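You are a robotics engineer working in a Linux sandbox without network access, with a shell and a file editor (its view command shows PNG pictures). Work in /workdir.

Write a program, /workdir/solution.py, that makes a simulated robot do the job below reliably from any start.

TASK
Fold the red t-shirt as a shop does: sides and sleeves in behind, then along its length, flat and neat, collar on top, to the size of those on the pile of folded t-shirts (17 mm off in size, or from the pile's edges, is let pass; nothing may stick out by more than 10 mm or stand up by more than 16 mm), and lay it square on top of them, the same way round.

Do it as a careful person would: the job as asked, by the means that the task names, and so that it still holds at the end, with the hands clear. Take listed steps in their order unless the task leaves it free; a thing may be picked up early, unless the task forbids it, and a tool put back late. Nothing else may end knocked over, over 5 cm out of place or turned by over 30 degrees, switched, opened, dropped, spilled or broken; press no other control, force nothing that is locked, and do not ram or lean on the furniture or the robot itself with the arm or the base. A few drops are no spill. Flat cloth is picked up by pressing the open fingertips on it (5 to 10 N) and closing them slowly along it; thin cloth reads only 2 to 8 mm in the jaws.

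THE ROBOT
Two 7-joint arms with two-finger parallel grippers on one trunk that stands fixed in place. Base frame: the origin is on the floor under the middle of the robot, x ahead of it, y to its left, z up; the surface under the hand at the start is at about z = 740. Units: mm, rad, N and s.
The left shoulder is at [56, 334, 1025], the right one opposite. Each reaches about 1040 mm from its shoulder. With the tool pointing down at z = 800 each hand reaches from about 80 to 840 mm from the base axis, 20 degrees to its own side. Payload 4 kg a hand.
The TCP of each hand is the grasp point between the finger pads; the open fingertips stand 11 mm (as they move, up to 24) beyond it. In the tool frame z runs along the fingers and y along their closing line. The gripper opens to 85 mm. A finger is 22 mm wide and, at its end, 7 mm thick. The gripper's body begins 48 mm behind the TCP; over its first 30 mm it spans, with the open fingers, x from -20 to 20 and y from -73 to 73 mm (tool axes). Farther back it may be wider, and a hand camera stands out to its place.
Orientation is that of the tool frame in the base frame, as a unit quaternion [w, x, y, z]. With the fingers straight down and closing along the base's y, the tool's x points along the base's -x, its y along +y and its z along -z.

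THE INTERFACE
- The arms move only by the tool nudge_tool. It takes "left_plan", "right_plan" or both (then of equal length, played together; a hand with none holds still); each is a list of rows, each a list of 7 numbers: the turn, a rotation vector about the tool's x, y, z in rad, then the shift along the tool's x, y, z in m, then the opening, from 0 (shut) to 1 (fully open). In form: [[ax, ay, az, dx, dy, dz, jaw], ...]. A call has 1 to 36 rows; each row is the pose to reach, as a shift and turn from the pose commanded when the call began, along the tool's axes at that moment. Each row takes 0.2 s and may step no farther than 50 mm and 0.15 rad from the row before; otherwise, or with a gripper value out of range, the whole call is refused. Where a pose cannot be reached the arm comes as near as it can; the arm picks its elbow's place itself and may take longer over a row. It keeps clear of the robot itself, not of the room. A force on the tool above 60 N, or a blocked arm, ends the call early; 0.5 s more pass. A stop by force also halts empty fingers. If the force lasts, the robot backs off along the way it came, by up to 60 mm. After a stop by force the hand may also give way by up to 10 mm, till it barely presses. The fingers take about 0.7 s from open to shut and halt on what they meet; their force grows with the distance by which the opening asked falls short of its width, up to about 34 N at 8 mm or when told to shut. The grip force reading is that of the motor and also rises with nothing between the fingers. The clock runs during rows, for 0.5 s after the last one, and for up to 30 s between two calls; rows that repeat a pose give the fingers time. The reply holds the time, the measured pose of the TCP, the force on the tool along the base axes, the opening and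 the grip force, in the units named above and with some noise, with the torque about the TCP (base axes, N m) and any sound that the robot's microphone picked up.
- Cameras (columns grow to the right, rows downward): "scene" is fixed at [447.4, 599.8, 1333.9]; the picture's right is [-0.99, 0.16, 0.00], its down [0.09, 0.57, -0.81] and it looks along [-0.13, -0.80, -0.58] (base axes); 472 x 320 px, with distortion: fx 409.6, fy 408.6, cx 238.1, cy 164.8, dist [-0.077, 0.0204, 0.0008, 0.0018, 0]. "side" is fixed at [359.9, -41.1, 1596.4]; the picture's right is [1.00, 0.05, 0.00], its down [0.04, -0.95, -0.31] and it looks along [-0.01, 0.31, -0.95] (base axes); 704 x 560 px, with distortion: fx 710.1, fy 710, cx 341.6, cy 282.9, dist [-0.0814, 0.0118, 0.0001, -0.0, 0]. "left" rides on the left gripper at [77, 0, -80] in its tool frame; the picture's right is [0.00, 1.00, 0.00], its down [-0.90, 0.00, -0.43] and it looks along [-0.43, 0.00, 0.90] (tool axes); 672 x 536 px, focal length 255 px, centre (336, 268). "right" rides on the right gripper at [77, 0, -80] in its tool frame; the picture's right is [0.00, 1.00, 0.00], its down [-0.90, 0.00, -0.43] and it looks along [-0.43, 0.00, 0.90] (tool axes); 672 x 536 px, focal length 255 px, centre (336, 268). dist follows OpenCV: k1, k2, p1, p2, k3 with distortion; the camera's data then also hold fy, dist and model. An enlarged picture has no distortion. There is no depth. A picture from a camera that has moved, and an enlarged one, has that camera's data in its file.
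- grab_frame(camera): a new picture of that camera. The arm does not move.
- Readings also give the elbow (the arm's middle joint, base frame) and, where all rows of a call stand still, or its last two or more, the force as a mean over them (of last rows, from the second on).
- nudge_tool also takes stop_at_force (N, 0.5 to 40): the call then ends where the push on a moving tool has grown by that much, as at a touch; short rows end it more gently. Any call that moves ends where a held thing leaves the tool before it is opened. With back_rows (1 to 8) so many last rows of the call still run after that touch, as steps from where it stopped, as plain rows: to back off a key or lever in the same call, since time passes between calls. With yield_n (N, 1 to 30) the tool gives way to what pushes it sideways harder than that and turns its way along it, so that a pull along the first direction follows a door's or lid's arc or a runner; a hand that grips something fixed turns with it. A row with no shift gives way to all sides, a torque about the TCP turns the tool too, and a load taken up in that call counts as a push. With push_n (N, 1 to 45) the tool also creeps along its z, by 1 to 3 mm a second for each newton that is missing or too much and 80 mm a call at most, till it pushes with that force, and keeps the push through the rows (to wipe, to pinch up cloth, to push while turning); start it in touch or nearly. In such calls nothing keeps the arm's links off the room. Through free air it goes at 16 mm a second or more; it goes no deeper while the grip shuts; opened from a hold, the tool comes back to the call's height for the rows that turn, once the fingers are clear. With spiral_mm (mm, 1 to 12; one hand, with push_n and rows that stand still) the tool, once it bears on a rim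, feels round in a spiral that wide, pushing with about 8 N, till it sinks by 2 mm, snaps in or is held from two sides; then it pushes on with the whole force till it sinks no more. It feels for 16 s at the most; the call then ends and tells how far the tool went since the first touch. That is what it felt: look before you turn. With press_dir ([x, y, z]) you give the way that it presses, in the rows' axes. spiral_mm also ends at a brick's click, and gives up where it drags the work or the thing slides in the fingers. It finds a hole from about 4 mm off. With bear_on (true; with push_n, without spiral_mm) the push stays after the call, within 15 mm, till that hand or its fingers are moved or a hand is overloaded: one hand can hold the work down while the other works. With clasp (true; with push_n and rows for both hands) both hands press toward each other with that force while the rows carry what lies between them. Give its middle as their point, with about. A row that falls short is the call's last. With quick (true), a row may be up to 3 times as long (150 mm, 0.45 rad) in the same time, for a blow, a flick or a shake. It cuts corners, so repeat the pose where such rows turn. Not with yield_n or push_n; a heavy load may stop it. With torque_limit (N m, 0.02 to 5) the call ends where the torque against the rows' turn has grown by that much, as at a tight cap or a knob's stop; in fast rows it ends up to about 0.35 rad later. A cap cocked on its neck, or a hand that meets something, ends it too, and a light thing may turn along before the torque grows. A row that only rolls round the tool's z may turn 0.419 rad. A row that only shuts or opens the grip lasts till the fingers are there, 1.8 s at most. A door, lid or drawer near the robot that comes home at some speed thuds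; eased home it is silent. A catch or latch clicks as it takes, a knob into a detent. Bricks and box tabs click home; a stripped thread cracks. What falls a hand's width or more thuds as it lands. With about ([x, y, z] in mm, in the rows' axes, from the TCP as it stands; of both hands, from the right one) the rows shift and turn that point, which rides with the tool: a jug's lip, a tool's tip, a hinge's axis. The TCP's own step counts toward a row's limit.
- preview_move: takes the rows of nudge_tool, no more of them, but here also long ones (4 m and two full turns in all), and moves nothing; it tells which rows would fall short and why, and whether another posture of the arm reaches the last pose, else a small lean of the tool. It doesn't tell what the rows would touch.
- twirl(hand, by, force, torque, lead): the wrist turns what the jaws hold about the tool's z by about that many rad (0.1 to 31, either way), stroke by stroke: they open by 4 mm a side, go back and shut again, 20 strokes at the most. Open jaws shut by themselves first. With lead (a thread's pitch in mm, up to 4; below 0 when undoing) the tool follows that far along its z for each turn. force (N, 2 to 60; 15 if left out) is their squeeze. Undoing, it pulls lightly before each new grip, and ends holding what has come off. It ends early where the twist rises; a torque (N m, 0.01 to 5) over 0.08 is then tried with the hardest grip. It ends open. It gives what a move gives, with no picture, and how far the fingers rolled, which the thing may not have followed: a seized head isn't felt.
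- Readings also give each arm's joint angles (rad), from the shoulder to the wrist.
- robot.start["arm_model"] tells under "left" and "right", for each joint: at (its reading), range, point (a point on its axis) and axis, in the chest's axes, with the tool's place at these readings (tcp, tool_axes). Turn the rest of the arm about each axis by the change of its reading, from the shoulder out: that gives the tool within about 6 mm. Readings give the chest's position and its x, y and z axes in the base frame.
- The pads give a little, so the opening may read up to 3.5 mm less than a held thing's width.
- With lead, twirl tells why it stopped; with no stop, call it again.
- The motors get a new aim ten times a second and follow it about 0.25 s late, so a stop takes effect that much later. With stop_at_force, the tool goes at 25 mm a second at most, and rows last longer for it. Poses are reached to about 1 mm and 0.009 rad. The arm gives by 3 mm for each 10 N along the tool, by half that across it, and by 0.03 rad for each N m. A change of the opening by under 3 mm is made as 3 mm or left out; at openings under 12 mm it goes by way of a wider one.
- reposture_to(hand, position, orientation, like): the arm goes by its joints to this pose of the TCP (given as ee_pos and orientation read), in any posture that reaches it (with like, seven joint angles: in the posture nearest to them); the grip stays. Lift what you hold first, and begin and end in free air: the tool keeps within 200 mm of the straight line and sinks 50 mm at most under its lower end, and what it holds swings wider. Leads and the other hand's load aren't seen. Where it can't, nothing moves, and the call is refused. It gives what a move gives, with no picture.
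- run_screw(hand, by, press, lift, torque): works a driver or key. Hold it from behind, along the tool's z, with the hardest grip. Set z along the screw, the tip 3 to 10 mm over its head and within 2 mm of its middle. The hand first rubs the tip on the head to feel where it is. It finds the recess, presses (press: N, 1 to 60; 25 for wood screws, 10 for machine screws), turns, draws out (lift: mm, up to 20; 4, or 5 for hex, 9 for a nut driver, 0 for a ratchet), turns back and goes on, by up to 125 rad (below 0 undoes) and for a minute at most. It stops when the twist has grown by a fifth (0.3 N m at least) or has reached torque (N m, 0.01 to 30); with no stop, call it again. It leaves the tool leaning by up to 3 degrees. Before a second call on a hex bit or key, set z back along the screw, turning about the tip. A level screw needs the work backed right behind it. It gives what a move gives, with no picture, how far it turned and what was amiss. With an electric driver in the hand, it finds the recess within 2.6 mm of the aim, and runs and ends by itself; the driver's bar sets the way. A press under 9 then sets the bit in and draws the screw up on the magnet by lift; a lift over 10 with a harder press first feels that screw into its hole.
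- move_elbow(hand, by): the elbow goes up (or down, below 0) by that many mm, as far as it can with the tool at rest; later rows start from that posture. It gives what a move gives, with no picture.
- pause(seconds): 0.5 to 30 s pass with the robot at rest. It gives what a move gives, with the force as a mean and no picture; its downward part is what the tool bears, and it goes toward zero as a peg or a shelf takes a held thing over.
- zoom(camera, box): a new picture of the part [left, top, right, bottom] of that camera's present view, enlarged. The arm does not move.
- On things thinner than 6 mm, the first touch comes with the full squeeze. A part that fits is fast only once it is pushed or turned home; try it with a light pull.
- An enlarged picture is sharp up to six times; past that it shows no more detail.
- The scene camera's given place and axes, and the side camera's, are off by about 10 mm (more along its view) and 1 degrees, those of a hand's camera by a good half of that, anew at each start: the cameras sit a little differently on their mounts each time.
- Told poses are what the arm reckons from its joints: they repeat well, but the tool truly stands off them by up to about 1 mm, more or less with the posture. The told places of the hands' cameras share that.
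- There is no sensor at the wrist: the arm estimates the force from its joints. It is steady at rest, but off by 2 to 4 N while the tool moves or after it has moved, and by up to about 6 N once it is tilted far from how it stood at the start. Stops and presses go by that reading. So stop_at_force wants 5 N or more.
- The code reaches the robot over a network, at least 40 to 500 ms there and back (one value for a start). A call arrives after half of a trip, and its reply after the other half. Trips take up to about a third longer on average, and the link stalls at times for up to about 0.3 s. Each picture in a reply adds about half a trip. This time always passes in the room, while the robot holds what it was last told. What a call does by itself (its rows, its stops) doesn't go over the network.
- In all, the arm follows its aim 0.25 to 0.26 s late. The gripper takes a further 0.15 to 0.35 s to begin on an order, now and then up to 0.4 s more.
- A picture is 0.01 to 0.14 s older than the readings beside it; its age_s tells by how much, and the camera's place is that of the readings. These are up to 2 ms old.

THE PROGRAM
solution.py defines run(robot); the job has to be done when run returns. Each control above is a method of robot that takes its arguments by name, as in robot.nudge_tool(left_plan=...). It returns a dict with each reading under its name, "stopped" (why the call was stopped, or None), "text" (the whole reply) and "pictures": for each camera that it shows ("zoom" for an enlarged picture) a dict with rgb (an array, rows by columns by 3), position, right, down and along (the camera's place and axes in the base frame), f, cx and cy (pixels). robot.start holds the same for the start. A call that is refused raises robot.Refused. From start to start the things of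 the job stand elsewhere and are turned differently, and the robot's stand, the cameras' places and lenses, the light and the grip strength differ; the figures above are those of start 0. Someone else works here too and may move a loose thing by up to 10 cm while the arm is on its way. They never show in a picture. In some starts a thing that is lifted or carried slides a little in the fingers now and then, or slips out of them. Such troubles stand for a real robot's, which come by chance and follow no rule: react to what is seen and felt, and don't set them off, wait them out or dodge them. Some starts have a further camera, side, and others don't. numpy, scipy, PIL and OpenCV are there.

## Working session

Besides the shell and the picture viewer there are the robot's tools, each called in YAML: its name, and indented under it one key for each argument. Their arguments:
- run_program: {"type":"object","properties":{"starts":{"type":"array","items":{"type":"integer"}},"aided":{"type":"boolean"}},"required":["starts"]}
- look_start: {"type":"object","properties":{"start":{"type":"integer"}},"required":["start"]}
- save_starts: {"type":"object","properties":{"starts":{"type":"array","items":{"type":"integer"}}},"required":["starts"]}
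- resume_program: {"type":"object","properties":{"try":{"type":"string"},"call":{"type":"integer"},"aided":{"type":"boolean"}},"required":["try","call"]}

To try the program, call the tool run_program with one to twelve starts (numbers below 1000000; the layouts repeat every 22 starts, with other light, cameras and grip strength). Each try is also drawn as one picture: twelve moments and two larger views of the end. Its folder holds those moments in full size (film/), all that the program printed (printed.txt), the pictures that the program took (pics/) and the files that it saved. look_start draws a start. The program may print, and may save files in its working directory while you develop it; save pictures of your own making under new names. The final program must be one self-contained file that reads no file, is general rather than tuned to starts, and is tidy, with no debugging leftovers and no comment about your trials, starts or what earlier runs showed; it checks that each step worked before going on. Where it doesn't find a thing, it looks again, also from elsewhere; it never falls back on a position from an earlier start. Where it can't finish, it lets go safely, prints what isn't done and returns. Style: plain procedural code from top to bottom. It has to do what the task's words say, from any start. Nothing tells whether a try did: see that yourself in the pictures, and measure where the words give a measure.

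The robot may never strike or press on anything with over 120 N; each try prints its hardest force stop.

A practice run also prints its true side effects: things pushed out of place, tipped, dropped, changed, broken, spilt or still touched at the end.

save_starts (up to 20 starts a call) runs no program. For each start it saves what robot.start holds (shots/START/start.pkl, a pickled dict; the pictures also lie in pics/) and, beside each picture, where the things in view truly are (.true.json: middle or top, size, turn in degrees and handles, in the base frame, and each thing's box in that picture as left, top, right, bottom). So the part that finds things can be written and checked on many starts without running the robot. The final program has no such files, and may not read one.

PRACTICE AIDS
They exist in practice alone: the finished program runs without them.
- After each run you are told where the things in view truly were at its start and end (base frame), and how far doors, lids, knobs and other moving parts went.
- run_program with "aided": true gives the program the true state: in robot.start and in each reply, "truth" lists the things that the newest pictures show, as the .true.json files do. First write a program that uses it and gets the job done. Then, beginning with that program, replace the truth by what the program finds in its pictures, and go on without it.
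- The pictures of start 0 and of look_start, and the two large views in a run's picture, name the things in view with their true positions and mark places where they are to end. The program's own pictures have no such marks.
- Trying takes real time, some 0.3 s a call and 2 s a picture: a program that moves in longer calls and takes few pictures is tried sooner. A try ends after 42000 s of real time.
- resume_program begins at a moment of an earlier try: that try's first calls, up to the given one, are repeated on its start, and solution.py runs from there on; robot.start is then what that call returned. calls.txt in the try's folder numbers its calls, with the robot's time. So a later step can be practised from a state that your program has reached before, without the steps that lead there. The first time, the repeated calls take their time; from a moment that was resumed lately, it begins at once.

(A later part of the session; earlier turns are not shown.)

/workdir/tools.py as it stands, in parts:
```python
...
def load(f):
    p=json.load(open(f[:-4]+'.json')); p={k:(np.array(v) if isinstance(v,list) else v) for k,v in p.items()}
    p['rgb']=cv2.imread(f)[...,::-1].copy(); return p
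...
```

View /workdir/tmp/m.jpg

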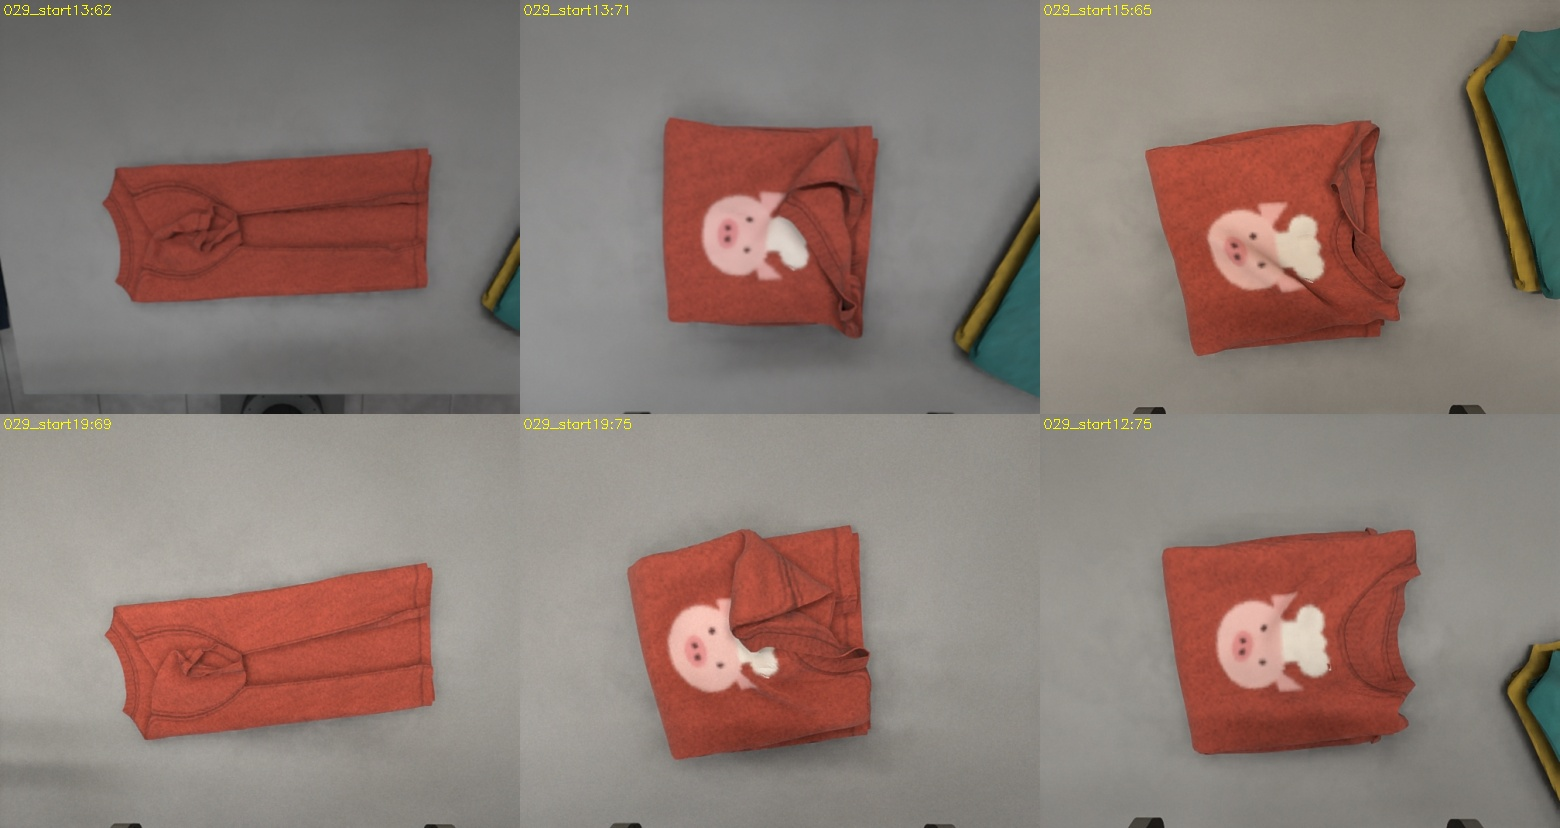

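```bash
cd /workdir && ls runs/029_start16; tail -5 runs/029_start16/calls.txt | cut -c1-900; for s in 14 18 11 17 20; do grep -h -e NOTE -e FORCE runs/029_start$s/printed.txt | cut -c1-330; done; python3 - <<'E'
import numpy as np,json
P=json.load(open('dev/piles.json'))
P=P if isinstance(P,list) else list(P.values())
for i,p in enumerate(P):
    a=np.radians(p[2]); s=np.array(p[:2])+80*np.array([-np.sin(a),np.cos(a)])-[58,332]
    d=np.linalg.norm(s); print(i,np.round(p),round(d),'rel',round(np.degrees(np.arctan2(s[1],s[0]))-p[2]),'lean',round(np.degrees(np.arcsin(np.clip((d-695)/334,-1,1)))))
E
```

```text
calls.txt
film
film.png
pics
printed.txt
solution.py
world.pkl
44 128.7 s nudge_tool
45 130.3 s nudge_tool
46 132.8 s nudge_tool
47 132.9 s zoom
48 136.5 s nudge_tool
[54 145s r1421]   NOTE ['right hand out of reach, approached as far as the arm can: row 30 (row 30: the arm would meet the other arm; short by 17.0 mm and 0.0 rad)'] [686.3, -264.4, 1012.6] [392.6, -309.9, 1028.8] [1.0, 1.0, 0.4, 0.6, -0.0, 0.9, -1.0] [0.2, 0.4, 0.2, 1.5, 0.0, 1.7, 0.0]
[57 154s r1469]   NOTE ['right hand out of reach, approached as far as the arm can: row 1 (row 1: the arm would meet the other arm; short by 13.0 mm and 0.017 rad)'] [685.2, -264.9, 1017.8] [392.3, -307.0, 1027.7] [1.0, 1.0, 0.4, 0.6, -0.0, 0.9, -1.0] [0.2, 0.4, 0.2, 1.5, 0.0, 1.7, 0.0]
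[60 157s r1506]   NOTE ['right hand out of reach, approached as far as the arm can: row 1 (row 1: the arm would meet the other arm; short by 12.0 mm and 0.0 rad)'] [685.8, -265.6, 1017.0] [392.3, -307.0, 1027.7] [1.0, 1.0, 0.4, 0.6, -0.0, 0.9, -1.0] [0.2, 0.4, 0.2, 1.5, 0.0, 1.7, 0.0]
[115 325s r2824]   NOTE ['stops so far: 1', 'stopped in row 8 (left hand): the arm was blocked; the commanded pose is now the measured one'] [747.8, -119.1, 772.7] [402.2, -512.6, 1025.7] [0.7, 1.3, 0.4, 0.5, -0.5, 1.0, 1.1] [-0.2, 0.2, 0.3, 1.7, -0.1, 1.2, 0.6]
[116 329s r2828]   NOTE ['stops so far: 1'] [749.0, -121.1, 781.6] [399.7, -382.1, 1022.9] [0.7, 1.3, 0.4, 0.5, -0.5, 1.0, 1.1] [0.0, 0.1, 0.2, 1.8, -0.0, 1.2, 0.2]
[117 331s r2832]   NOTE ['stops so far: 1'] [399.2, 379.6, 1025.3] [399.9, -381.6, 1023.0] [0.7, 0.1, 1.0, 1.8, -0.1, 1.2, 0.3] [0.0, 0.1, 0.2, 1.8, -0.0, 1.2, 0.2]
[118 334s r2834]   NOTE ['stops so far: 1'] [399.8, 380.9, 1024.0] [478.6, -155.9, 1207.4] [0.7, 0.2, 1.0, 1.8, -0.1, 1.2, 0.3] [0.4, 0.2, -0.0, 1.1, 0.1, 1.7, -0.4]
[120 340s r2836]   NOTE ['stops so far: 1'] [400.2, 379.0, 1023.7] [478.6, -155.9, 1207.3] [-0.1, 0.1, 0.1, 1.8, -0.0, 1.2, 0.1] [0.4, 0.2, -0.0, 1.1, 0.1, 1.7, -0.4]
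[122 340s r2839]   NOTE ['stops so far: 1'] [400.1, 379.1, 1023.9] [401.4, -473.5, 1023.2] [-0.1, 0.1, 0.1, 1.8, -0.0, 1.2, 0.1] [-0.2, 0.2, 0.3, 1.7, -0.1, 1.2, 0.5]
[123 343s r2840]   NOTE ['stops so far: 1'] [336.7, -95.7, 826.1] [401.1, -472.8, 1022.6] [0.7, 0.8, -0.5, 1.6, 0.4, 0.9, 0.7] [-0.2, 0.2, 0.3, 1.7, -0.1, 1.2, 0.5]
[124 346s r2869]   NOTE ['stops so far: 1'] [335.9, -95.3, 766.2] [401.0, -472.8, 1022.6] [0.7, 0.9, -0.5, 1.6, 0.5, 0.8, 0.6] [-0.2, 0.2, 0.3, 1.7, -0.1, 1.2, 0.5]
[125 349s r2955]   NOTE ['stops so far: 1'] [500.9, -50.8, 935.0] [401.0, -472.8, 1022.7] [0.6, 0.8, -0.2, 1.1, 0.1, 1.3, -0.8] [-0.2, 0.2, 0.3, 1.7, -0.1, 1.2, 0.5]
[126 358s r2972]   NOTE ['stops so far: 1'] [499.5, 105.5, 789.4] [401.0, -472.9, 1022.5] [0.4, 0.8, -0.2, 1.7, 0.2, 0.7, -0.6] [-0.2, 0.2, 0.3, 1.7, -0.1, 1.2, 0.5]
[127 360s r2992]   NOTE ['stops so far: 1'] [499.9, 105.5, 789.6] [440.0, -134.4, 1206.6] [0.4, 0.8, -0.2, 1.7, 0.2, 0.7, -0.6] [0.4, 0.2, -0.1, 1.2, 0.1, 1.7, -0.6]
[129 362s r3017]   NOTE ['stops so far: 1'] [500.0, 105.1, 789.7] [468.3, -315.1, 824.3] [0.4, 0.8, -0.2, 1.7, 0.2, 0.7, -0.6] [0.1, 0.5, 0.1, 1.9, -0.0, 0.7, -0.2]
[130 364s r3099]   NOTE ['stops so far: 1'] [499.8, 105.1, 789.7] [471.3, -312.8, 767.5] [0.4, 0.8, -0.2, 1.7, 0.2, 0.7, -0.6] [0.1, 0.7, 0.0, 2.0, -0.1, 0.5, -0.2]
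[131 371s r3174]   NOTE ['stops so far: 1'] [320.1, 56.6, 778.8] [319.0, -363.2, 776.9] [0.7, 0.6, -0.1, 2.1, 0.2, 0.5, -1.1] [-0.1, 0.5, 0.0, 2.4, -0.0, 0.3, 0.0]
[132 377s r3186]   NOTE ['stops so far: 1'] [320.1, 55.1, 848.9] [324.0, -363.4, 849.0] [0.7, 0.5, -0.2, 2.0, 0.1, 0.7, -1.0] [-0.1, 0.3, 0.0, 2.4, -0.0, 0.5, 0.0]
[133 379s r3188]   NOTE ['stops so far: 1'] [400.9, 380.3, 1024.3] [481.0, -155.3, 1206.1] [-0.1, 0.1, 0.1, 1.8, -0.0, 1.2, 0.2] [0.3, 0.2, -0.2, 1.1, 0.1, 1.7, -0.5]
[135 381s r3191]   NOTE ['stops so far: 1'] [624.4, -35.6, 828.6] [599.4, -315.2, 824.2] [0.9, 1.2, 1.2, 0.8, -1.1, 1.5, -1.7] [-0.5, 1.0, -1.0, 1.4, 0.9, 1.2, 0.8]
[136 385s r3209]   NOTE ['stops so far: 1'] [621.8, -35.0, 765.7] [598.7, -313.6, 766.7] [0.9, 1.3, 1.1, 0.9, -1.1, 1.4, -1.6] [-0.4, 1.1, -0.9, 1.5, 0.9, 1.0, 0.8]
[137 388s r3307]   NOTE ['stops so far: 1'] [642.3, 121.0, 1194.2] [366.1, 92.4, 1196.9] [0.4, 0.6, 0.1, 0.5, -0.1, 1.7, -0.4] [0.6, 0.6, -0.9, 0.7, 0.6, 1.9, -1.1]
[138 398s r3344]   NOTE ['stops so far: 1'] [675.8, -334.6, 767.6] [404.6, -372.8, 769.2] [1.0, 1.4, 0.3, 0.5, 0.0, 0.6, -1.1] [-1.0, 0.9, -0.9, 2.0, 0.6, 0.7, -0.2]
[139 401s r3355]   NOTE ['stops so far: 1'] [637.2, -309.3, 815.2] [406.8, -398.4, 835.8] [1.0, 1.3, 0.3, 0.5, 0.0, 0.8, -1.1] [-1.1, 0.8, -1.1, 2.0, 0.5, 0.9, -0.1]
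[140 403s r3359]   NOTE ['stops so far: 1'] [397.4, 379.6, 1024.3] [479.5, -156.8, 1208.1] [0.1, 0.1, 0.3, 1.8, -0.0, 1.2, 0.2] [-0.2, 0.4, -1.1, 1.1, 0.5, 1.8, -0.8]
[142 410s r3362]   NOTE ['stops so far: 1'] [398.1, 378.9, 1024.1] [479.4, -155.7, 1207.2] [0.1, 0.1, 0.3, 1.8, -0.0, 1.2, 0.2] [0.4, 0.2, 0.0, 1.1, 0.1, 1.7, -0.4]
[144 411s r3365]   NOTE ['stops so far: 1'] [406.1, -369.9, 832.7] [694.6, -338.4, 824.5] [1.3, 1.3, 1.1, 0.6, -1.1, 1.3, -2.5] [-0.4, 1.3, -1.2, 1.0, 1.1, 1.5, 1.2]
[145 415s r3381]   NOTE ['stops so far: 1'] [407.7, -364.8, 766.7] [693.8, -337.0, 767.1] [1.3, 1.4, 1.1, 0.6, -1.1, 1.3, -2.5] [-0.4, 1.3, -1.2, 1.0, 1.2, 1.4, 1.1]
[146 418s r3452]   NOTE ['stops so far: 1'] [598.1, -58.0, 1218.8] [392.1, -252.0, 1222.5] [0.9, 0.7, 0.8, 0.6, -0.6, 1.6, 0.4] [-0.7, 0.2, -1.2, 1.2, 0.2, 1.8, -1.3]
[147 426s r3522]   NOTE ['stops so far: 1'] [679.0, -334.0, 769.5] [403.6, -375.8, 772.3] [1.1, 1.4, 0.8, 0.5, -0.6, 0.6, 0.7] [-1.0, 0.9, -1.0, 2.1, 0.7, 0.7, -1.8]
[148 433s r3539]   NOTE ['stops so far: 1'] [641.1, -308.5, 814.4] [404.6, -397.9, 835.3] [1.1, 1.3, 0.8, 0.5, -0.6, 0.9, 0.7] [-1.1, 0.9, -1.1, 2.0, 0.6, 0.9, -1.7]
[149 435s r3541]   NOTE ['stops so far: 1'] [400.3, 377.5, 1025.5] [478.6, -156.0, 1207.3] [0.8, 0.2, 1.1, 1.8, -0.1, 1.2, 0.3] [-0.3, 0.5, -1.5, 1.1, 0.7, 1.8, -0.9]
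[151 445s r3545]   NOTE ['stops so far: 1'] [400.0, 378.0, 1025.6] [479.1, -155.6, 1207.1] [0.8, 0.2, 1.1, 1.8, -0.1, 1.2, 0.3] [0.4, 0.2, 0.0, 1.1, 0.1, 1.7, -0.4]
[153 450s r3549]   NOTE ['stops so far: 1'] [399.5, 379.9, 1024.0] [478.9, -155.8, 1207.4] [-0.1, 0.1, 0.1, 1.8, -0.0, 1.2, 0.2] [0.4, 0.2, 0.0, 1.1, 0.1, 1.7, -0.4]
[155 451s r3550]   NOTE ['stops so far: 1'] [399.6, 380.0, 1024.0] [398.2, -484.3, 1022.9] [-0.1, 0.1, 0.1, 1.8, -0.0, 1.2, 0.2] [-0.2, 0.2, 0.3, 1.7, -0.1, 1.2, 0.5]
[156 453s r3552]   NOTE ['stops so far: 1'] [321.1, -102.6, 824.9] [398.7, -483.1, 1023.7] [0.7, 0.8, -0.5, 1.6, 0.5, 0.9, 0.6] [-0.2, 0.2, 0.3, 1.7, -0.1, 1.2, 0.5]
[157 456s r3616]   NOTE ['stops so far: 1'] [321.9, -104.7, 766.5] [398.6, -483.2, 1023.8] [0.7, 0.9, -0.5, 1.6, 0.5, 0.8, 0.6] [-0.2, 0.2, 0.3, 1.7, -0.1, 1.2, 0.5]
[158 462s r3742]   NOTE ['stops so far: 1'] [499.0, -50.2, 935.1] [398.7, -483.2, 1023.8] [0.6, 0.8, -0.3, 1.1, 0.2, 1.3, -0.8] [-0.2, 0.2, 0.3, 1.7, -0.1, 1.2, 0.5]
[159 471s r3759]   NOTE ['stops so far: 1'] [499.2, 104.2, 789.2] [398.7, -483.2, 1023.7] [0.3, 0.8, -0.3, 1.7, 0.3, 0.7, -0.7] [-0.2, 0.2, 0.3, 1.7, -0.1, 1.2, 0.5]
[160 473s r3778]   NOTE ['stops so far: 1'] [499.3, 104.7, 789.4] [437.0, -134.0, 1207.0] [0.3, 0.8, -0.3, 1.7, 0.3, 0.7, -0.7] [0.5, 0.2, -0.1, 1.2, 0.1, 1.7, -0.6]
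[162 475s r3796]   NOTE ['stops so far: 1'] [499.3, 104.3, 789.5] [470.7, -303.8, 824.0] [0.3, 0.8, -0.3, 1.7, 0.3, 0.7, -0.7] [0.1, 0.6, 0.1, 1.9, -0.1, 0.7, -0.2]
[163 477s r3836]   NOTE ['stops so far: 1'] [499.2, 104.5, 789.5] [472.1, -303.4, 767.7] [0.3, 0.8, -0.3, 1.7, 0.3, 0.7, -0.7] [0.1, 0.7, 0.1, 2.0, -0.1, 0.5, -0.2]
[164 480s r3900]   NOTE ['stops so far: 1'] [319.7, 56.2, 779.8] [319.2, -354.7, 776.5] [0.6, 0.6, -0.2, 2.1, 0.3, 0.5, -1.1] [-0.1, 0.5, 0.0, 2.4, -0.1, 0.3, 0.0]
[165 486s r3911]   NOTE ['stops so far: 1'] [321.0, 55.3, 848.9] [324.2, -354.5, 847.6] [0.6, 0.5, -0.3, 2.0, 0.2, 0.7, -1.1] [-0.0, 0.3, 0.1, 2.4, -0.0, 0.5, 0.0]
[166 489s r3913]   NOTE ['stops so far: 1'] [399.5, 380.7, 1023.5] [480.7, -155.5, 1206.8] [-0.2, 0.1, -0.0, 1.8, 0.0, 1.2, 0.2] [0.3, 0.2, -0.1, 1.1, 0.1, 1.7, -0.5]
[168 492s r3916]   NOTE ['stops so far: 1'] [619.0, -12.9, 826.6] [613.9, -291.1, 826.7] [0.9, 1.2, 1.1, 0.9, -1.0, 1.5, -1.7] [-0.4, 1.1, -1.1, 1.4, 1.0, 1.3, 0.8]
[169 495s r3977]   NOTE ['stops so far: 1'] [616.6, -11.3, 766.1] [609.5, -292.1, 766.5] [0.9, 1.3, 1.0, 1.0, -1.0, 1.3, -1.6] [-0.4, 1.2, -1.0, 1.4, 1.0, 1.2, 0.8]
[170 502s r4074]   NOTE ['stops so far: 1'] [644.7, 117.7, 1195.1] [365.8, 93.9, 1194.9] [0.4, 0.6, 0.1, 0.5, -0.1, 1.7, -0.4] [0.6, 0.6, -1.0, 0.7, 0.6, 1.9, -1.1]
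[171 512s r4115]   NOTE ['stops so far: 1'] [676.8, -333.3, 767.5] [407.0, -375.4, 770.9] [1.0, 1.4, 0.3, 0.5, 0.1, 0.6, -1.2] [-1.0, 1.0, -1.0, 2.0, 0.7, 0.7, -0.2]
[172 516s r4127]   NOTE ['stops so far: 1'] [636.5, -308.4, 812.4] [408.0, -397.6, 837.5] [1.0, 1.3, 0.2, 0.6, 0.1, 0.8, -1.1] [-1.2, 0.9, -1.1, 2.0, 0.6, 0.9, -0.2]
[173 517s r4131]   NOTE ['stops so far: 1'] [400.9, 379.6, 1024.2] [479.1, -156.9, 1207.4] [0.1, 0.1, 0.3, 1.8, -0.0, 1.2, 0.2] [-0.2, 0.4, -1.2, 1.1, 0.5, 1.7, -0.8]
[175 526s r4134]   NOTE ['stops so far: 1'] [400.8, 379.8, 1024.2] [478.7, -155.8, 1207.0] [0.1, 0.1, 0.3, 1.8, -0.0, 1.2, 0.2] [0.5, 0.2, 0.0, 1.1, 0.1, 1.7, -0.4]
[177 527s r4138]   NOTE ['stops so far: 1'] [403.8, -353.5, 803.7] [695.3, -338.8, 827.1] [1.3, 1.3, 1.1, 0.6, -1.1, 1.3, -2.5] [-0.4, 1.2, -1.1, 1.0, 1.0, 1.4, 1.2]
[178 531s r4160]   NOTE ['stops so far: 1'] [407.6, -363.6, 787.2] [691.9, -338.5, 766.6] [1.3, 1.3, 1.0, 0.6, -1.1, 1.3, -2.5] [-0.4, 1.3, -1.1, 1.0, 1.0, 1.3, 1.1]
[179 535s r4182]   NOTE ['stops so far: 1'] [412.0, -358.3, 787.3] [691.9, -338.6, 766.6] [1.3, 1.3, 1.0, 0.5, -1.1, 1.3, -2.5] [-0.4, 1.3, -1.1, 1.0, 1.0, 1.3, 1.1]
[180 537s r4206]   NOTE ['stops so far: 1'] [412.5, -358.3, 766.7] [691.9, -338.6, 766.6] [1.3, 1.4, 1.0, 0.5, -1.1, 1.3, -2.5] [-0.4, 1.3, -1.1, 1.0, 1.0, 1.3, 1.1]
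[181 539s r4281]   NOTE ['stops so far: 1'] [615.0, -89.2, 1220.9] [371.2, -215.1, 1218.7] [0.9, 0.7, 0.8, 0.6, -0.6, 1.5, 0.7] [-0.5, 0.1, -1.0, 1.2, 0.1, 1.8, -1.6]
[182 547s r4344]   NOTE ['stops so far: 1'] [676.1, -334.1, 768.8] [406.3, -373.5, 770.5] [1.1, 1.4, 0.8, 0.6, -0.6, 0.6, 0.7] [-1.0, 0.9, -0.9, 2.0, 0.6, 0.6, -1.7]
[183 553s r4358]   NOTE ['stops so far: 1'] [637.1, -310.2, 816.8] [407.3, -398.1, 836.2] [1.1, 1.3, 0.8, 0.5, -0.6, 0.9, 0.7] [-1.1, 0.8, -1.0, 2.0, 0.5, 0.8, -1.6]
[184 555s r4362]   NOTE ['stops so far: 1'] [398.4, 379.7, 1024.2] [478.8, -153.5, 1206.3] [0.6, 0.1, 0.9, 1.8, -0.1, 1.2, 0.3] [-0.3, 0.5, -1.4, 1.1, 0.7, 1.8, -0.9]
[186 563s r4366]   NOTE ['stops so far: 1'] [398.8, 379.4, 1024.3] [478.7, -155.4, 1207.4] [0.6, 0.1, 0.9, 1.8, -0.1, 1.2, 0.3] [0.4, 0.2, -0.0, 1.1, 0.1, 1.7, -0.4]
[188 567s r4368]   NOTE ['stops so far: 1'] [400.5, 379.2, 1024.1] [478.8, -155.4, 1207.3] [-0.1, 0.1, 0.0, 1.8, -0.0, 1.2, 0.2] [0.4, 0.2, -0.0, 1.1, 0.1, 1.7, -0.4]
[190 568s r4370]   NOTE ['stops so far: 1'] [400.3, 379.8, 1024.4] [401.6, -476.6, 1023.6] [-0.1, 0.1, 0.0, 1.8, -0.0, 1.2, 0.2] [-0.2, 0.2, 0.3, 1.7, -0.1, 1.2, 0.5]
[191 571s r4372]   NOTE ['stops so far: 1'] [336.7, -96.1, 822.9] [401.6, -476.4, 1023.5] [0.7, 0.8, -0.5, 1.6, 0.4, 0.9, 0.6] [-0.2, 0.2, 0.3, 1.7, -0.1, 1.2, 0.5]
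[192 573s r4433]   NOTE ['stops so far: 1'] [334.7, -98.3, 766.7] [401.6, -476.4, 1023.6] [0.7, 0.9, -0.4, 1.6, 0.5, 0.8, 0.5] [-0.2, 0.2, 0.3, 1.7, -0.1, 1.2, 0.5]
[193 580s r4518]   NOTE ['stops so far: 1'] [500.1, -50.1, 935.4] [401.6, -476.4, 1023.6] [0.6, 0.8, -0.3, 1.1, 0.2, 1.3, -0.8] [-0.2, 0.2, 0.3, 1.7, -0.1, 1.2, 0.5]
[194 589s r4535]   NOTE ['stops so far: 1'] [499.7, 105.7, 789.2] [401.6, -476.5, 1023.5] [0.3, 0.8, -0.3, 1.7, 0.3, 0.8, -0.7] [-0.2, 0.2, 0.3, 1.7, -0.1, 1.2, 0.5]
[195 590s r4558]   NOTE ['stops so far: 1'] [500.2, 105.7, 790.2] [437.6, -137.0, 1205.8] [0.3, 0.8, -0.3, 1.7, 0.3, 0.8, -0.7] [0.4, 0.2, -0.1, 1.2, 0.1, 1.7, -0.5]
[197 593s r4583]   NOTE ['stops so far: 1'] [500.1, 105.8, 790.2] [476.8, -300.5, 824.3] [0.3, 0.8, -0.3, 1.7, 0.3, 0.8, -0.7] [0.1, 0.6, 0.1, 1.9, -0.1, 0.7, -0.2]
[198 596s r4619]   NOTE ['stops so far: 1'] [500.1, 105.8, 790.2] [476.6, -301.3, 766.5] [0.3, 0.8, -0.3, 1.7, 0.3, 0.8, -0.7] [0.1, 0.7, 0.1, 2.0, -0.1, 0.5, -0.2]
[199 599s r4689]   NOTE ['stops so far: 1'] [319.7, 56.0, 778.6] [321.2, -353.4, 778.0] [0.7, 0.6, -0.2, 2.1, 0.3, 0.5, -1.1] [-0.0, 0.5, 0.1, 2.4, -0.1, 0.3, -0.0]
[200 606s r4702]   NOTE ['stops so far: 1'] [320.3, 56.2, 848.9] [322.8, -352.1, 848.3] [0.6, 0.5, -0.3, 2.0, 0.2, 0.7, -1.1] [-0.0, 0.3, 0.1, 2.4, -0.0, 0.5, -0.0]
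[201 608s r4705]   NOTE ['stops so far: 1'] [399.5, 380.1, 1023.3] [480.4, -155.1, 1206.5] [-0.2, 0.1, -0.0, 1.8, 0.0, 1.2, 0.1] [0.3, 0.2, -0.1, 1.1, 0.1, 1.7, -0.5]
[203 611s r4708]   NOTE ['stops so far: 1'] [619.9, -41.4, 830.4] [584.2, -315.4, 825.5] [0.9, 1.2, 1.1, 0.8, -1.0, 1.5, -1.7] [-0.5, 1.0, -1.0, 1.5, 0.9, 1.1, 0.8]
[204 614s r4767]   NOTE ['stops so far: 1'] [614.2, -39.8, 765.8] [586.1, -315.8, 766.8] [0.9, 1.3, 1.0, 0.9, -1.0, 1.4, -1.6] [-0.5, 1.1, -0.9, 1.5, 1.0, 1.0, 0.7]
[205 621s r4872]   NOTE ['stops so far: 1'] [650.8, 29.7, 1104.6] [375.5, 1.0, 1111.0] [0.5, 0.8, 0.1, 0.5, -0.0, 1.6, -0.6] [0.2, 0.5, -1.0, 1.2, 0.4, 1.6, -1.1]
[206 632s r4910]   NOTE ['stops so far: 1'] [674.0, -332.4, 766.9] [407.9, -373.3, 771.1] [1.0, 1.4, 0.3, 0.5, 0.1, 0.6, -1.2] [-1.0, 0.9, -0.9, 2.0, 0.7, 0.7, -0.2]
[207 635s r4922]   NOTE ['stops so far: 1'] [636.1, -312.4, 817.3] [409.5, -397.8, 835.9] [1.0, 1.3, 0.2, 0.5, 0.1, 0.8, -1.1] [-1.1, 0.9, -1.1, 2.0, 0.5, 0.9, -0.1]
[208 637s r4925]   NOTE ['stops so far: 1'] [401.9, 380.3, 1021.5] [480.1, -155.4, 1207.1] [0.1, 0.1, 0.3, 1.8, -0.0, 1.2, 0.2] [-0.2, 0.4, -1.2, 1.1, 0.5, 1.8, -0.8]
[210 645s r4928]   NOTE ['stops so far: 1'] [402.1, 380.3, 1021.5] [478.9, -155.0, 1206.7] [0.1, 0.1, 0.3, 1.8, -0.0, 1.2, 0.2] [0.4, 0.2, -0.0, 1.1, 0.1, 1.6, -0.4]
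[212 646s r4932]   NOTE ['stops so far: 1'] [404.3, -364.0, 826.5] [691.7, -341.4, 822.8] [1.3, 1.3, 1.0, 0.6, -1.0, 1.3, -2.5] [-0.4, 1.2, -1.1, 1.0, 1.0, 1.4, 1.2]
[213 651s r4949]   NOTE ['stops so far: 1'] [404.6, -363.3, 766.6] [691.1, -343.3, 766.8] [1.3, 1.4, 1.0, 0.5, -1.0, 1.3, -2.5] [-0.4, 1.3, -1.1, 1.1, 1.0, 1.3, 1.2]
[214 653s r5038]   NOTE ['stops so far: 1'] [618.9, -86.5, 1219.4] [370.5, -214.0, 1222.3] [0.9, 0.7, 0.7, 0.6, -0.6, 1.5, 0.7] [-0.5, 0.1, -1.0, 1.2, 0.1, 1.8, -1.6]
[215 662s r5104]   NOTE ['stops so far: 1'] [678.9, -334.7, 769.2] [401.5, -373.2, 771.6] [1.1, 1.4, 0.8, 0.5, -0.6, 0.6, 0.6] [-1.0, 0.9, -0.9, 2.1, 0.6, 0.6, -1.7]
[216 669s r5119]   NOTE ['stops so far: 1'] [641.3, -309.8, 816.8] [404.8, -399.4, 834.9] [1.1, 1.3, 0.8, 0.5, -0.6, 0.9, 0.7] [-1.1, 0.8, -1.0, 2.0, 0.5, 0.8, -1.6]
[217 670s r5122]   NOTE ['stops so far: 1'] [402.6, 380.4, 1024.0] [479.1, -155.7, 1207.0] [0.6, 0.2, 0.9, 1.8, -0.1, 1.2, 0.3] [-0.2, 0.5, -1.4, 1.1, 0.7, 1.8, -0.9]
[219 680s r5126]   NOTE ['stops so far: 1'] [402.5, 380.6, 1024.0] [478.9, -155.8, 1207.5] [0.6, 0.2, 0.9, 1.8, -0.1, 1.2, 0.3] [0.4, 0.2, -0.0, 1.1, 0.1, 1.7, -0.4]
[221 685s r5129]   NOTE ['stops so far: 1'] [400.7, 380.3, 1023.0] [478.8, -155.9, 1207.5] [-0.1, 0.1, 0.0, 1.8, -0.0, 1.2, 0.2] [0.4, 0.2, -0.0, 1.1, 0.1, 1.7, -0.4]
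[223 685s r5131]   NOTE ['stops so far: 1'] [400.7, 380.1, 1023.2] [398.9, -472.0, 1021.9] [-0.1, 0.1, 0.0, 1.8, -0.0, 1.2, 0.2] [-0.2, 0.2, 0.3, 1.8, -0.1, 1.2, 0.5]
[224 687s r5132]   NOTE ['stops so far: 1'] [337.9, -94.3, 824.5] [399.2, -471.6, 1021.9] [0.7, 0.8, -0.5, 1.6, 0.5, 0.9, 0.8] [-0.2, 0.2, 0.3, 1.8, -0.1, 1.2, 0.5]
[225 690s r5204]   NOTE ['stops so far: 1'] [341.3, -92.0, 766.6] [399.4, -471.2, 1021.9] [0.7, 0.9, -0.5, 1.6, 0.5, 0.8, 0.8] [-0.2, 0.2, 0.3, 1.8, -0.1, 1.2, 0.5]
[226 696s r5276]   NOTE ['stops so far: 1'] [499.3, -78.9, 963.4] [399.4, -471.4, 1021.8] [0.6, 0.8, -0.3, 1.0, 0.2, 1.4, -0.9] [-0.2, 0.2, 0.3, 1.8, -0.1, 1.2, 0.5]
[227 704s r5300]   NOTE ['stops so far: 1'] [500.4, 103.3, 790.0] [399.4, -471.3, 1021.9] [0.3, 0.8, -0.3, 1.7, 0.3, 0.8, -0.7] [-0.2, 0.2, 0.3, 1.8, -0.1, 1.2, 0.5]
[228 707s r5326]   NOTE ['stops so far: 1'] [500.4, 103.3, 789.9] [438.2, -136.6, 1207.1] [0.3, 0.8, -0.3, 1.7, 0.3, 0.8, -0.7] [0.4, 0.2, -0.1, 1.2, 0.1, 1.7, -0.5]
[230 709s r5346]   NOTE ['stops so far: 1'] [500.4, 103.3, 789.8] [490.5, -309.2, 825.5] [0.3, 0.8, -0.3, 1.7, 0.3, 0.8, -0.7] [0.1, 0.6, 0.1, 1.9, -0.1, 0.7, -0.2]
[231 711s r5437]   NOTE ['stops so far: 1'] [500.2, 103.5, 789.9] [489.0, -306.8, 769.1] [0.3, 0.8, -0.3, 1.7, 0.3, 0.8, -0.7] [0.1, 0.7, 0.0, 1.9, -0.1, 0.5, -0.1]
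[232 718s r5504]   NOTE ['stops so far: 1'] [320.1, 56.6, 777.8] [318.5, -358.0, 775.8] [0.7, 0.6, -0.2, 2.1, 0.3, 0.5, -1.1] [-0.1, 0.5, 0.0, 2.4, -0.1, 0.3, 0.0]
[233 724s r5514]   NOTE ['stops so far: 1'] [320.1, 56.0, 849.0] [324.8, -355.7, 848.5] [0.6, 0.5, -0.3, 2.0, 0.2, 0.7, -1.1] [-0.1, 0.3, 0.1, 2.4, -0.0, 0.5, 0.0]
[54 137s r1386]   NOTE ['stops so far: 1', 'stopped in row 7 (left hand): the arm was blocked; the commanded pose is now the measured one'] [789.2, 123.9, 778.1] [742.2, -172.6, 815.4] [0.2, 1.3, -0.7, 0.4, 0.7, 1.3, 1.1] [0.1, 1.3, -0.9, 0.5, 0.9, 1.5, 1.2]
[43 120s r1353]   NOTE ['right hand out of reach, approached as far as the arm can: row 25 (row 25: the arm would meet the other arm; short by 4.0 mm and 0.0 rad)'] [747.5, -159.5, 1082.7] [452.0, -196.9, 1090.4] [0.7, 0.9, -0.1, 0.6, 0.5, 1.0, -0.9] [0.3, 0.5, 0.1, 1.1, -0.1, 1.8, -0.2]
[46 128s r1417]   NOTE ['stops so far: 1', 'stopped in row 2 (left hand): the arm was blocked (arm near the other arm); the commanded pose is now the measured one'] [747.5, -159.5, 1082.7] [452.1, -196.9, 1090.5] [0.7, 0.9, -0.1, 0.6, 0.5, 1.0, -0.9] [0.3, 0.5, 0.1, 1.1, -0.1, 1.8, -0.2]
[47 129s r1505]   NOTE ['stops so far: 1'] [729.8, 41.5, 807.3] [434.3, 4.6, 812.7] [0.7, 0.9, 0.3, 1.6, 0.6, -0.1, -1.3] [0.6, 0.9, -0.0, 1.3, -0.2, 1.2, -0.5]
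[48 133s r1525]   NOTE ['right hand out of reach, approached as far as the arm can: row 3 (row 3: the arm would meet the other arm; short by 4.0 mm and 0.0 rad)', 'stops so far: 1'] [708.6, 47.4, 828.8] [441.5, 4.8, 838.1] [0.7, 0.9, 0.3, 1.7, 0.6, -0.1, -1.3] [0.6, 0.9, -0.0, 1.3, -0.1, 1.3, -0.5]
[51 136s r1532]   NOTE ['right hand out of reach, approached as far as the arm can: row 1 (row 1: the arm would meet the other arm; short by 4.0 mm and 0.0 rad)', 'stops so far: 1'] [708.9, 47.3, 830.2] [441.1, 5.0, 837.7] [0.7, 0.8, 0.3, 1.7, 0.6, -0.1, -1.3] [0.6, 0.9, -0.0, 1.3, -0.1, 1.3, -0.5]
[54 139s r1534]   NOTE ['stops so far: 2', 'stopped in row 2 (left hand): the arm was blocked (arm near the other arm); the commanded pose is now the measured one'] [708.8, 47.4, 830.0] [440.8, 4.9, 837.5] [0.7, 0.8, 0.3, 1.7, 0.6, -0.1, -1.3] [0.6, 0.9, -0.0, 1.3, -0.1, 1.3, -0.5]
[52 152s r1625]   NOTE ['right hand out of reach, approached as far as the arm can: row 23 (row 23: the arm would meet the other arm; short by 4.0 mm and 0.0 rad)'] [694.3, -193.0, 1112.7] [398.0, -225.8, 1123.0] [0.8, 0.9, -0.1, 0.5, 0.5, 1.1, -1.0] [0.3, 0.3, 0.1, 1.3, -0.1, 1.8, -0.1]
[55 159s r1650]   NOTE ['right hand out of reach, approached as far as the arm can: row 2 (row 2: the arm would meet the other arm; short by 42.0 mm and 0.087 rad)'] [692.4, -162.5, 1087.9] [397.3, -222.5, 1119.8] [0.8, 0.9, -0.1, 0.5, 0.4, 1.2, -0.9] [0.3, 0.3, 0.1, 1.3, -0.1, 1.8, -0.1]
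[58 162s r1682]   NOTE ['right hand out of reach, approached as far as the arm can: row 1 (row 1: the arm would meet the other arm; short by 31.0 mm and 0.07 rad)'] [693.5, -162.2, 1086.8] [397.3, -213.8, 1110.7] [0.7, 0.9, -0.1, 0.5, 0.5, 1.2, -0.9] [0.3, 0.3, 0.1, 1.3, -0.1, 1.8, -0.2]
[72 204s r2105]   NOTE ['right hand out of reach, approached as far as the arm can: row 24 (row 24: the arm would meet the other arm; short by 42.0 mm and 0.087 rad)'] [694.4, -162.8, 1079.7] [396.0, -221.0, 1118.1] [0.7, 0.9, -0.2, 0.5, 0.5, 1.2, -0.9] [0.1, 0.3, -0.2, 1.3, -0.0, 1.8, -0.2]
[75 212s r2129]   NOTE ['left hand out of reach, approached as far as the arm can: row 1 (row 1: the arm would meet the other arm; short by 6.0 mm and 0.017 rad)', 'right hand out of reach, approached as far as the arm can: row 1 (row 1: the arm would meet the other arm; short by 28.0 mm and 0.052 rad)'] [694.2, -162.7, 1080.2] 
[78 215s r2153]   NOTE ['left hand out of reach, approached as far as the arm can: row 1 (row 1: the arm would meet the other arm; short by 6.0 mm and 0.017 rad)', 'right hand out of reach, approached as far as the arm can: row 1 (row 1: the arm would meet the other arm; short by 28.0 mm and 0.07 rad)'] [693.8, -163.0, 1081.8] [
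[92 259s r2536]   NOTE ['right hand out of reach, approached as far as the arm can: row 24 (row 24: the arm would meet the other arm; short by 41.0 mm and 0.087 rad)'] [692.0, -162.7, 1087.4] [398.5, -222.0, 1116.3] [0.7, 0.9, -0.3, 0.5, 0.6, 1.2, -1.0] [-0.1, 0.4, -0.6, 1.3, 0.1, 1.8, -0.4]
[95 267s r2565]   NOTE ['right hand out of reach, approached as far as the arm can: row 1 (row 1: the arm would meet the other arm; short by 29.0 mm and 0.07 rad)'] [692.7, -161.3, 1088.1] [397.6, -213.7, 1109.0] [0.7, 0.9, -0.3, 0.5, 0.6, 1.2, -1.0] [0.1, 0.4, -0.3, 1.3, 0.0, 1.8, -0.3]
[98 270s r2586]   NOTE ['right hand out of reach, approached as far as the arm can: row 1 (row 1: the arm would meet the other arm; short by 29.0 mm and 0.052 rad)'] [693.0, -163.2, 1086.0] [397.6, -213.6, 1109.0] [0.7, 0.9, -0.3, 0.5, 0.6, 1.2, -1.0] [0.1, 0.4, -0.3, 1.3, 0.0, 1.8, -0.3]
[135 389s r3397]   NOTE ['right hand out of reach, approached as far as the arm can: row 23 (row 23: the arm would meet the other arm; short by 4.0 mm and 0.0 rad)'] [692.3, -194.5, 1110.7] [396.3, -228.3, 1119.8] [0.8, 0.9, -0.1, 0.5, 0.5, 1.1, -1.0] [0.3, 0.3, 0.1, 1.3, -0.1, 1.8, -0.1]
[138 396s r3416]   NOTE ['right hand out of reach, approached as far as the arm can: row 2 (row 2: the arm would meet the other arm; short by 41.0 mm and 0.087 rad)'] [692.3, -163.7, 1088.4] [397.9, -221.9, 1118.1] [0.8, 0.9, -0.1, 0.5, 0.4, 1.2, -0.9] [0.3, 0.3, 0.1, 1.3, -0.1, 1.8, -0.1]
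[141 399s r3440]   NOTE ['right hand out of reach, approached as far as the arm can: row 1 (row 1: the arm would meet the other arm; short by 29.0 mm and 0.07 rad)'] [693.5, -162.6, 1085.3] [397.3, -213.5, 1109.9] [0.8, 0.9, -0.1, 0.5, 0.4, 1.2, -0.9] [0.3, 0.3, 0.1, 1.3, -0.1, 1.8, -0.2]
[100 309s r3047]   NOTE ['right hand out of reach, approached as far as the arm can: row 25 (row 25: the arm would meet the other arm; short by 40.0 mm and 0.087 rad)'] [693.3, -162.1, 1085.6] [394.7, -221.3, 1116.2] [0.8, 0.9, -0.0, 0.5, 0.4, 1.2, -0.9] [0.3, 0.3, 0.1, 1.3, -0.1, 1.8, -0.2]
[103 318s r3068]   NOTE ['right hand out of reach, approached as far as the arm can: row 1 (row 1: the arm would meet the other arm; short by 27.0 mm and 0.07 rad)'] [693.4, -162.0, 1085.8] [395.2, -212.1, 1107.7] [0.8, 0.9, -0.0, 0.5, 0.4, 1.2, -0.9] [0.4, 0.3, 0.1, 1.3, -0.1, 1.8, -0.2]
[106 321s r3090]   NOTE ['right hand out of reach, approached as far as the arm can: row 1 (row 1: the arm would meet the other arm; short by 27.0 mm and 0.052 rad)'] [693.3, -162.1, 1085.8] [395.3, -212.4, 1107.9] [0.8, 0.9, -0.0, 0.5, 0.4, 1.2, -0.9] [0.4, 0.3, 0.1, 1.3, -0.1, 1.8, -0.2]
[143 439s r4051]   NOTE ['right hand out of reach, approached as far as the arm can: row 24 (row 24: the arm would meet the other arm; short by 38.0 mm and 0.087 rad)'] [695.0, -161.3, 1079.4] [398.6, -221.0, 1113.3] [0.7, 0.9, -0.1, 0.5, 0.4, 1.2, -0.9] [0.3, 0.3, 0.1, 1.3, -0.1, 1.8, -0.2]
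[146 447s r4074]   NOTE ['left hand out of reach, approached as far as the arm can: row 1 (row 1: the arm would meet the other arm; short by 3.0 mm and 0.0 rad)', 'right hand out of reach, approached as far as the arm can: row 1 (row 1: the arm would meet the other arm; short by 27.0 mm and 0.052 rad)'] [694.4, -161.2, 1084.3] [
[149 449s r4096]   NOTE ['left hand out of reach, approached as far as the arm can: row 1 (row 1: the arm would meet the other arm; short by 4.0 mm and 0.017 rad)', 'right hand out of reach, approached as far as the arm can: row 1 (row 1: the arm would meet the other arm; short by 27.0 mm and 0.07 rad)'] [694.3, -161.6, 1083.7] 
[184 561s r4996]   NOTE ['right hand out of reach, approached as far as the arm can: row 24 (row 24: the arm would meet the other arm; short by 42.0 mm and 0.087 rad)'] [692.6, -163.3, 1084.5] [397.0, -221.9, 1118.3] [0.8, 0.9, -0.1, 0.5, 0.4, 1.2, -0.9] [0.3, 0.3, 0.1, 1.3, -0.1, 1.8, -0.1]
[187 569s r5018]   NOTE ['right hand out of reach, approached as far as the arm can: row 1 (row 1: the arm would meet the other arm; short by 30.0 mm and 0.07 rad)'] [693.2, -162.3, 1086.7] [397.3, -213.5, 1110.2] [0.8, 0.9, -0.1, 0.5, 0.4, 1.2, -0.9] [0.3, 0.3, 0.1, 1.3, -0.1, 1.8, -0.2]
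[190 572s r5037]   NOTE ['right hand out of reach, approached as far as the arm can: row 1 (row 1: the arm would meet the other arm; short by 29.0 mm and 0.07 rad)'] [693.1, -163.3, 1086.4] [397.3, -213.4, 1110.3] [0.8, 0.9, -0.1, 0.5, 0.4, 1.2, -0.9] [0.3, 0.3, 0.1, 1.3, -0.1, 1.8, -0.2]
0 [ 531. -301.   25.] 712 rel -77 lean 3
1 [ 638. -524.   21.] 956 rel -76 lean 51
2 [ 587. -322.   -2.] 783 rel -45 lean 15
3 [ 441. -292.  -18.] 683 rel -35 lean -2
4 [ 576. -537.   27.] 932 rel -86 lean 45
5 [ 540. -384.  -24.] 823 rel -27 lean 23
6 [ 529. -536.   14.] 910 rel -74 lean 40
7 [ 638. -275.  -24.] 813 rel -17 lean 21
8 [ 386. -342.   17.] 671 rel -80 lean -4
9 [ 580. -483.  -20.] 921 rel -33 lean 43
10 [ 449. -464.    1.] 815 rel -62 lean 21
11 [ 676. -420.   22.] 897 rel -71 lean 37
12 [ 465. -430.   32.] 784 rel -94 lean 15
13 [ 545. -408.  -23.] 844 rel -29 lean 27
14 [ 497. -727.  -25.] 1094 rel -39 lean 90
15 [ 611. -383.   22.] 827 rel -73 lean 23
16 [ 664. -405.   -2.] 896 rel -45 lean 37
17 [ 537. -431.   -7.] 840 rel -47 lean 26
18 [ 636. -457.   11.] 906 rel -63 lean 39
19 [ 566. -488.    7.] 893 rel -63 lean 36
20 [ 526. -443.  -16.] 853 rel -39 lean 28
21 [ 572. -369.    9.] 799 rel -60 lean 18
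```

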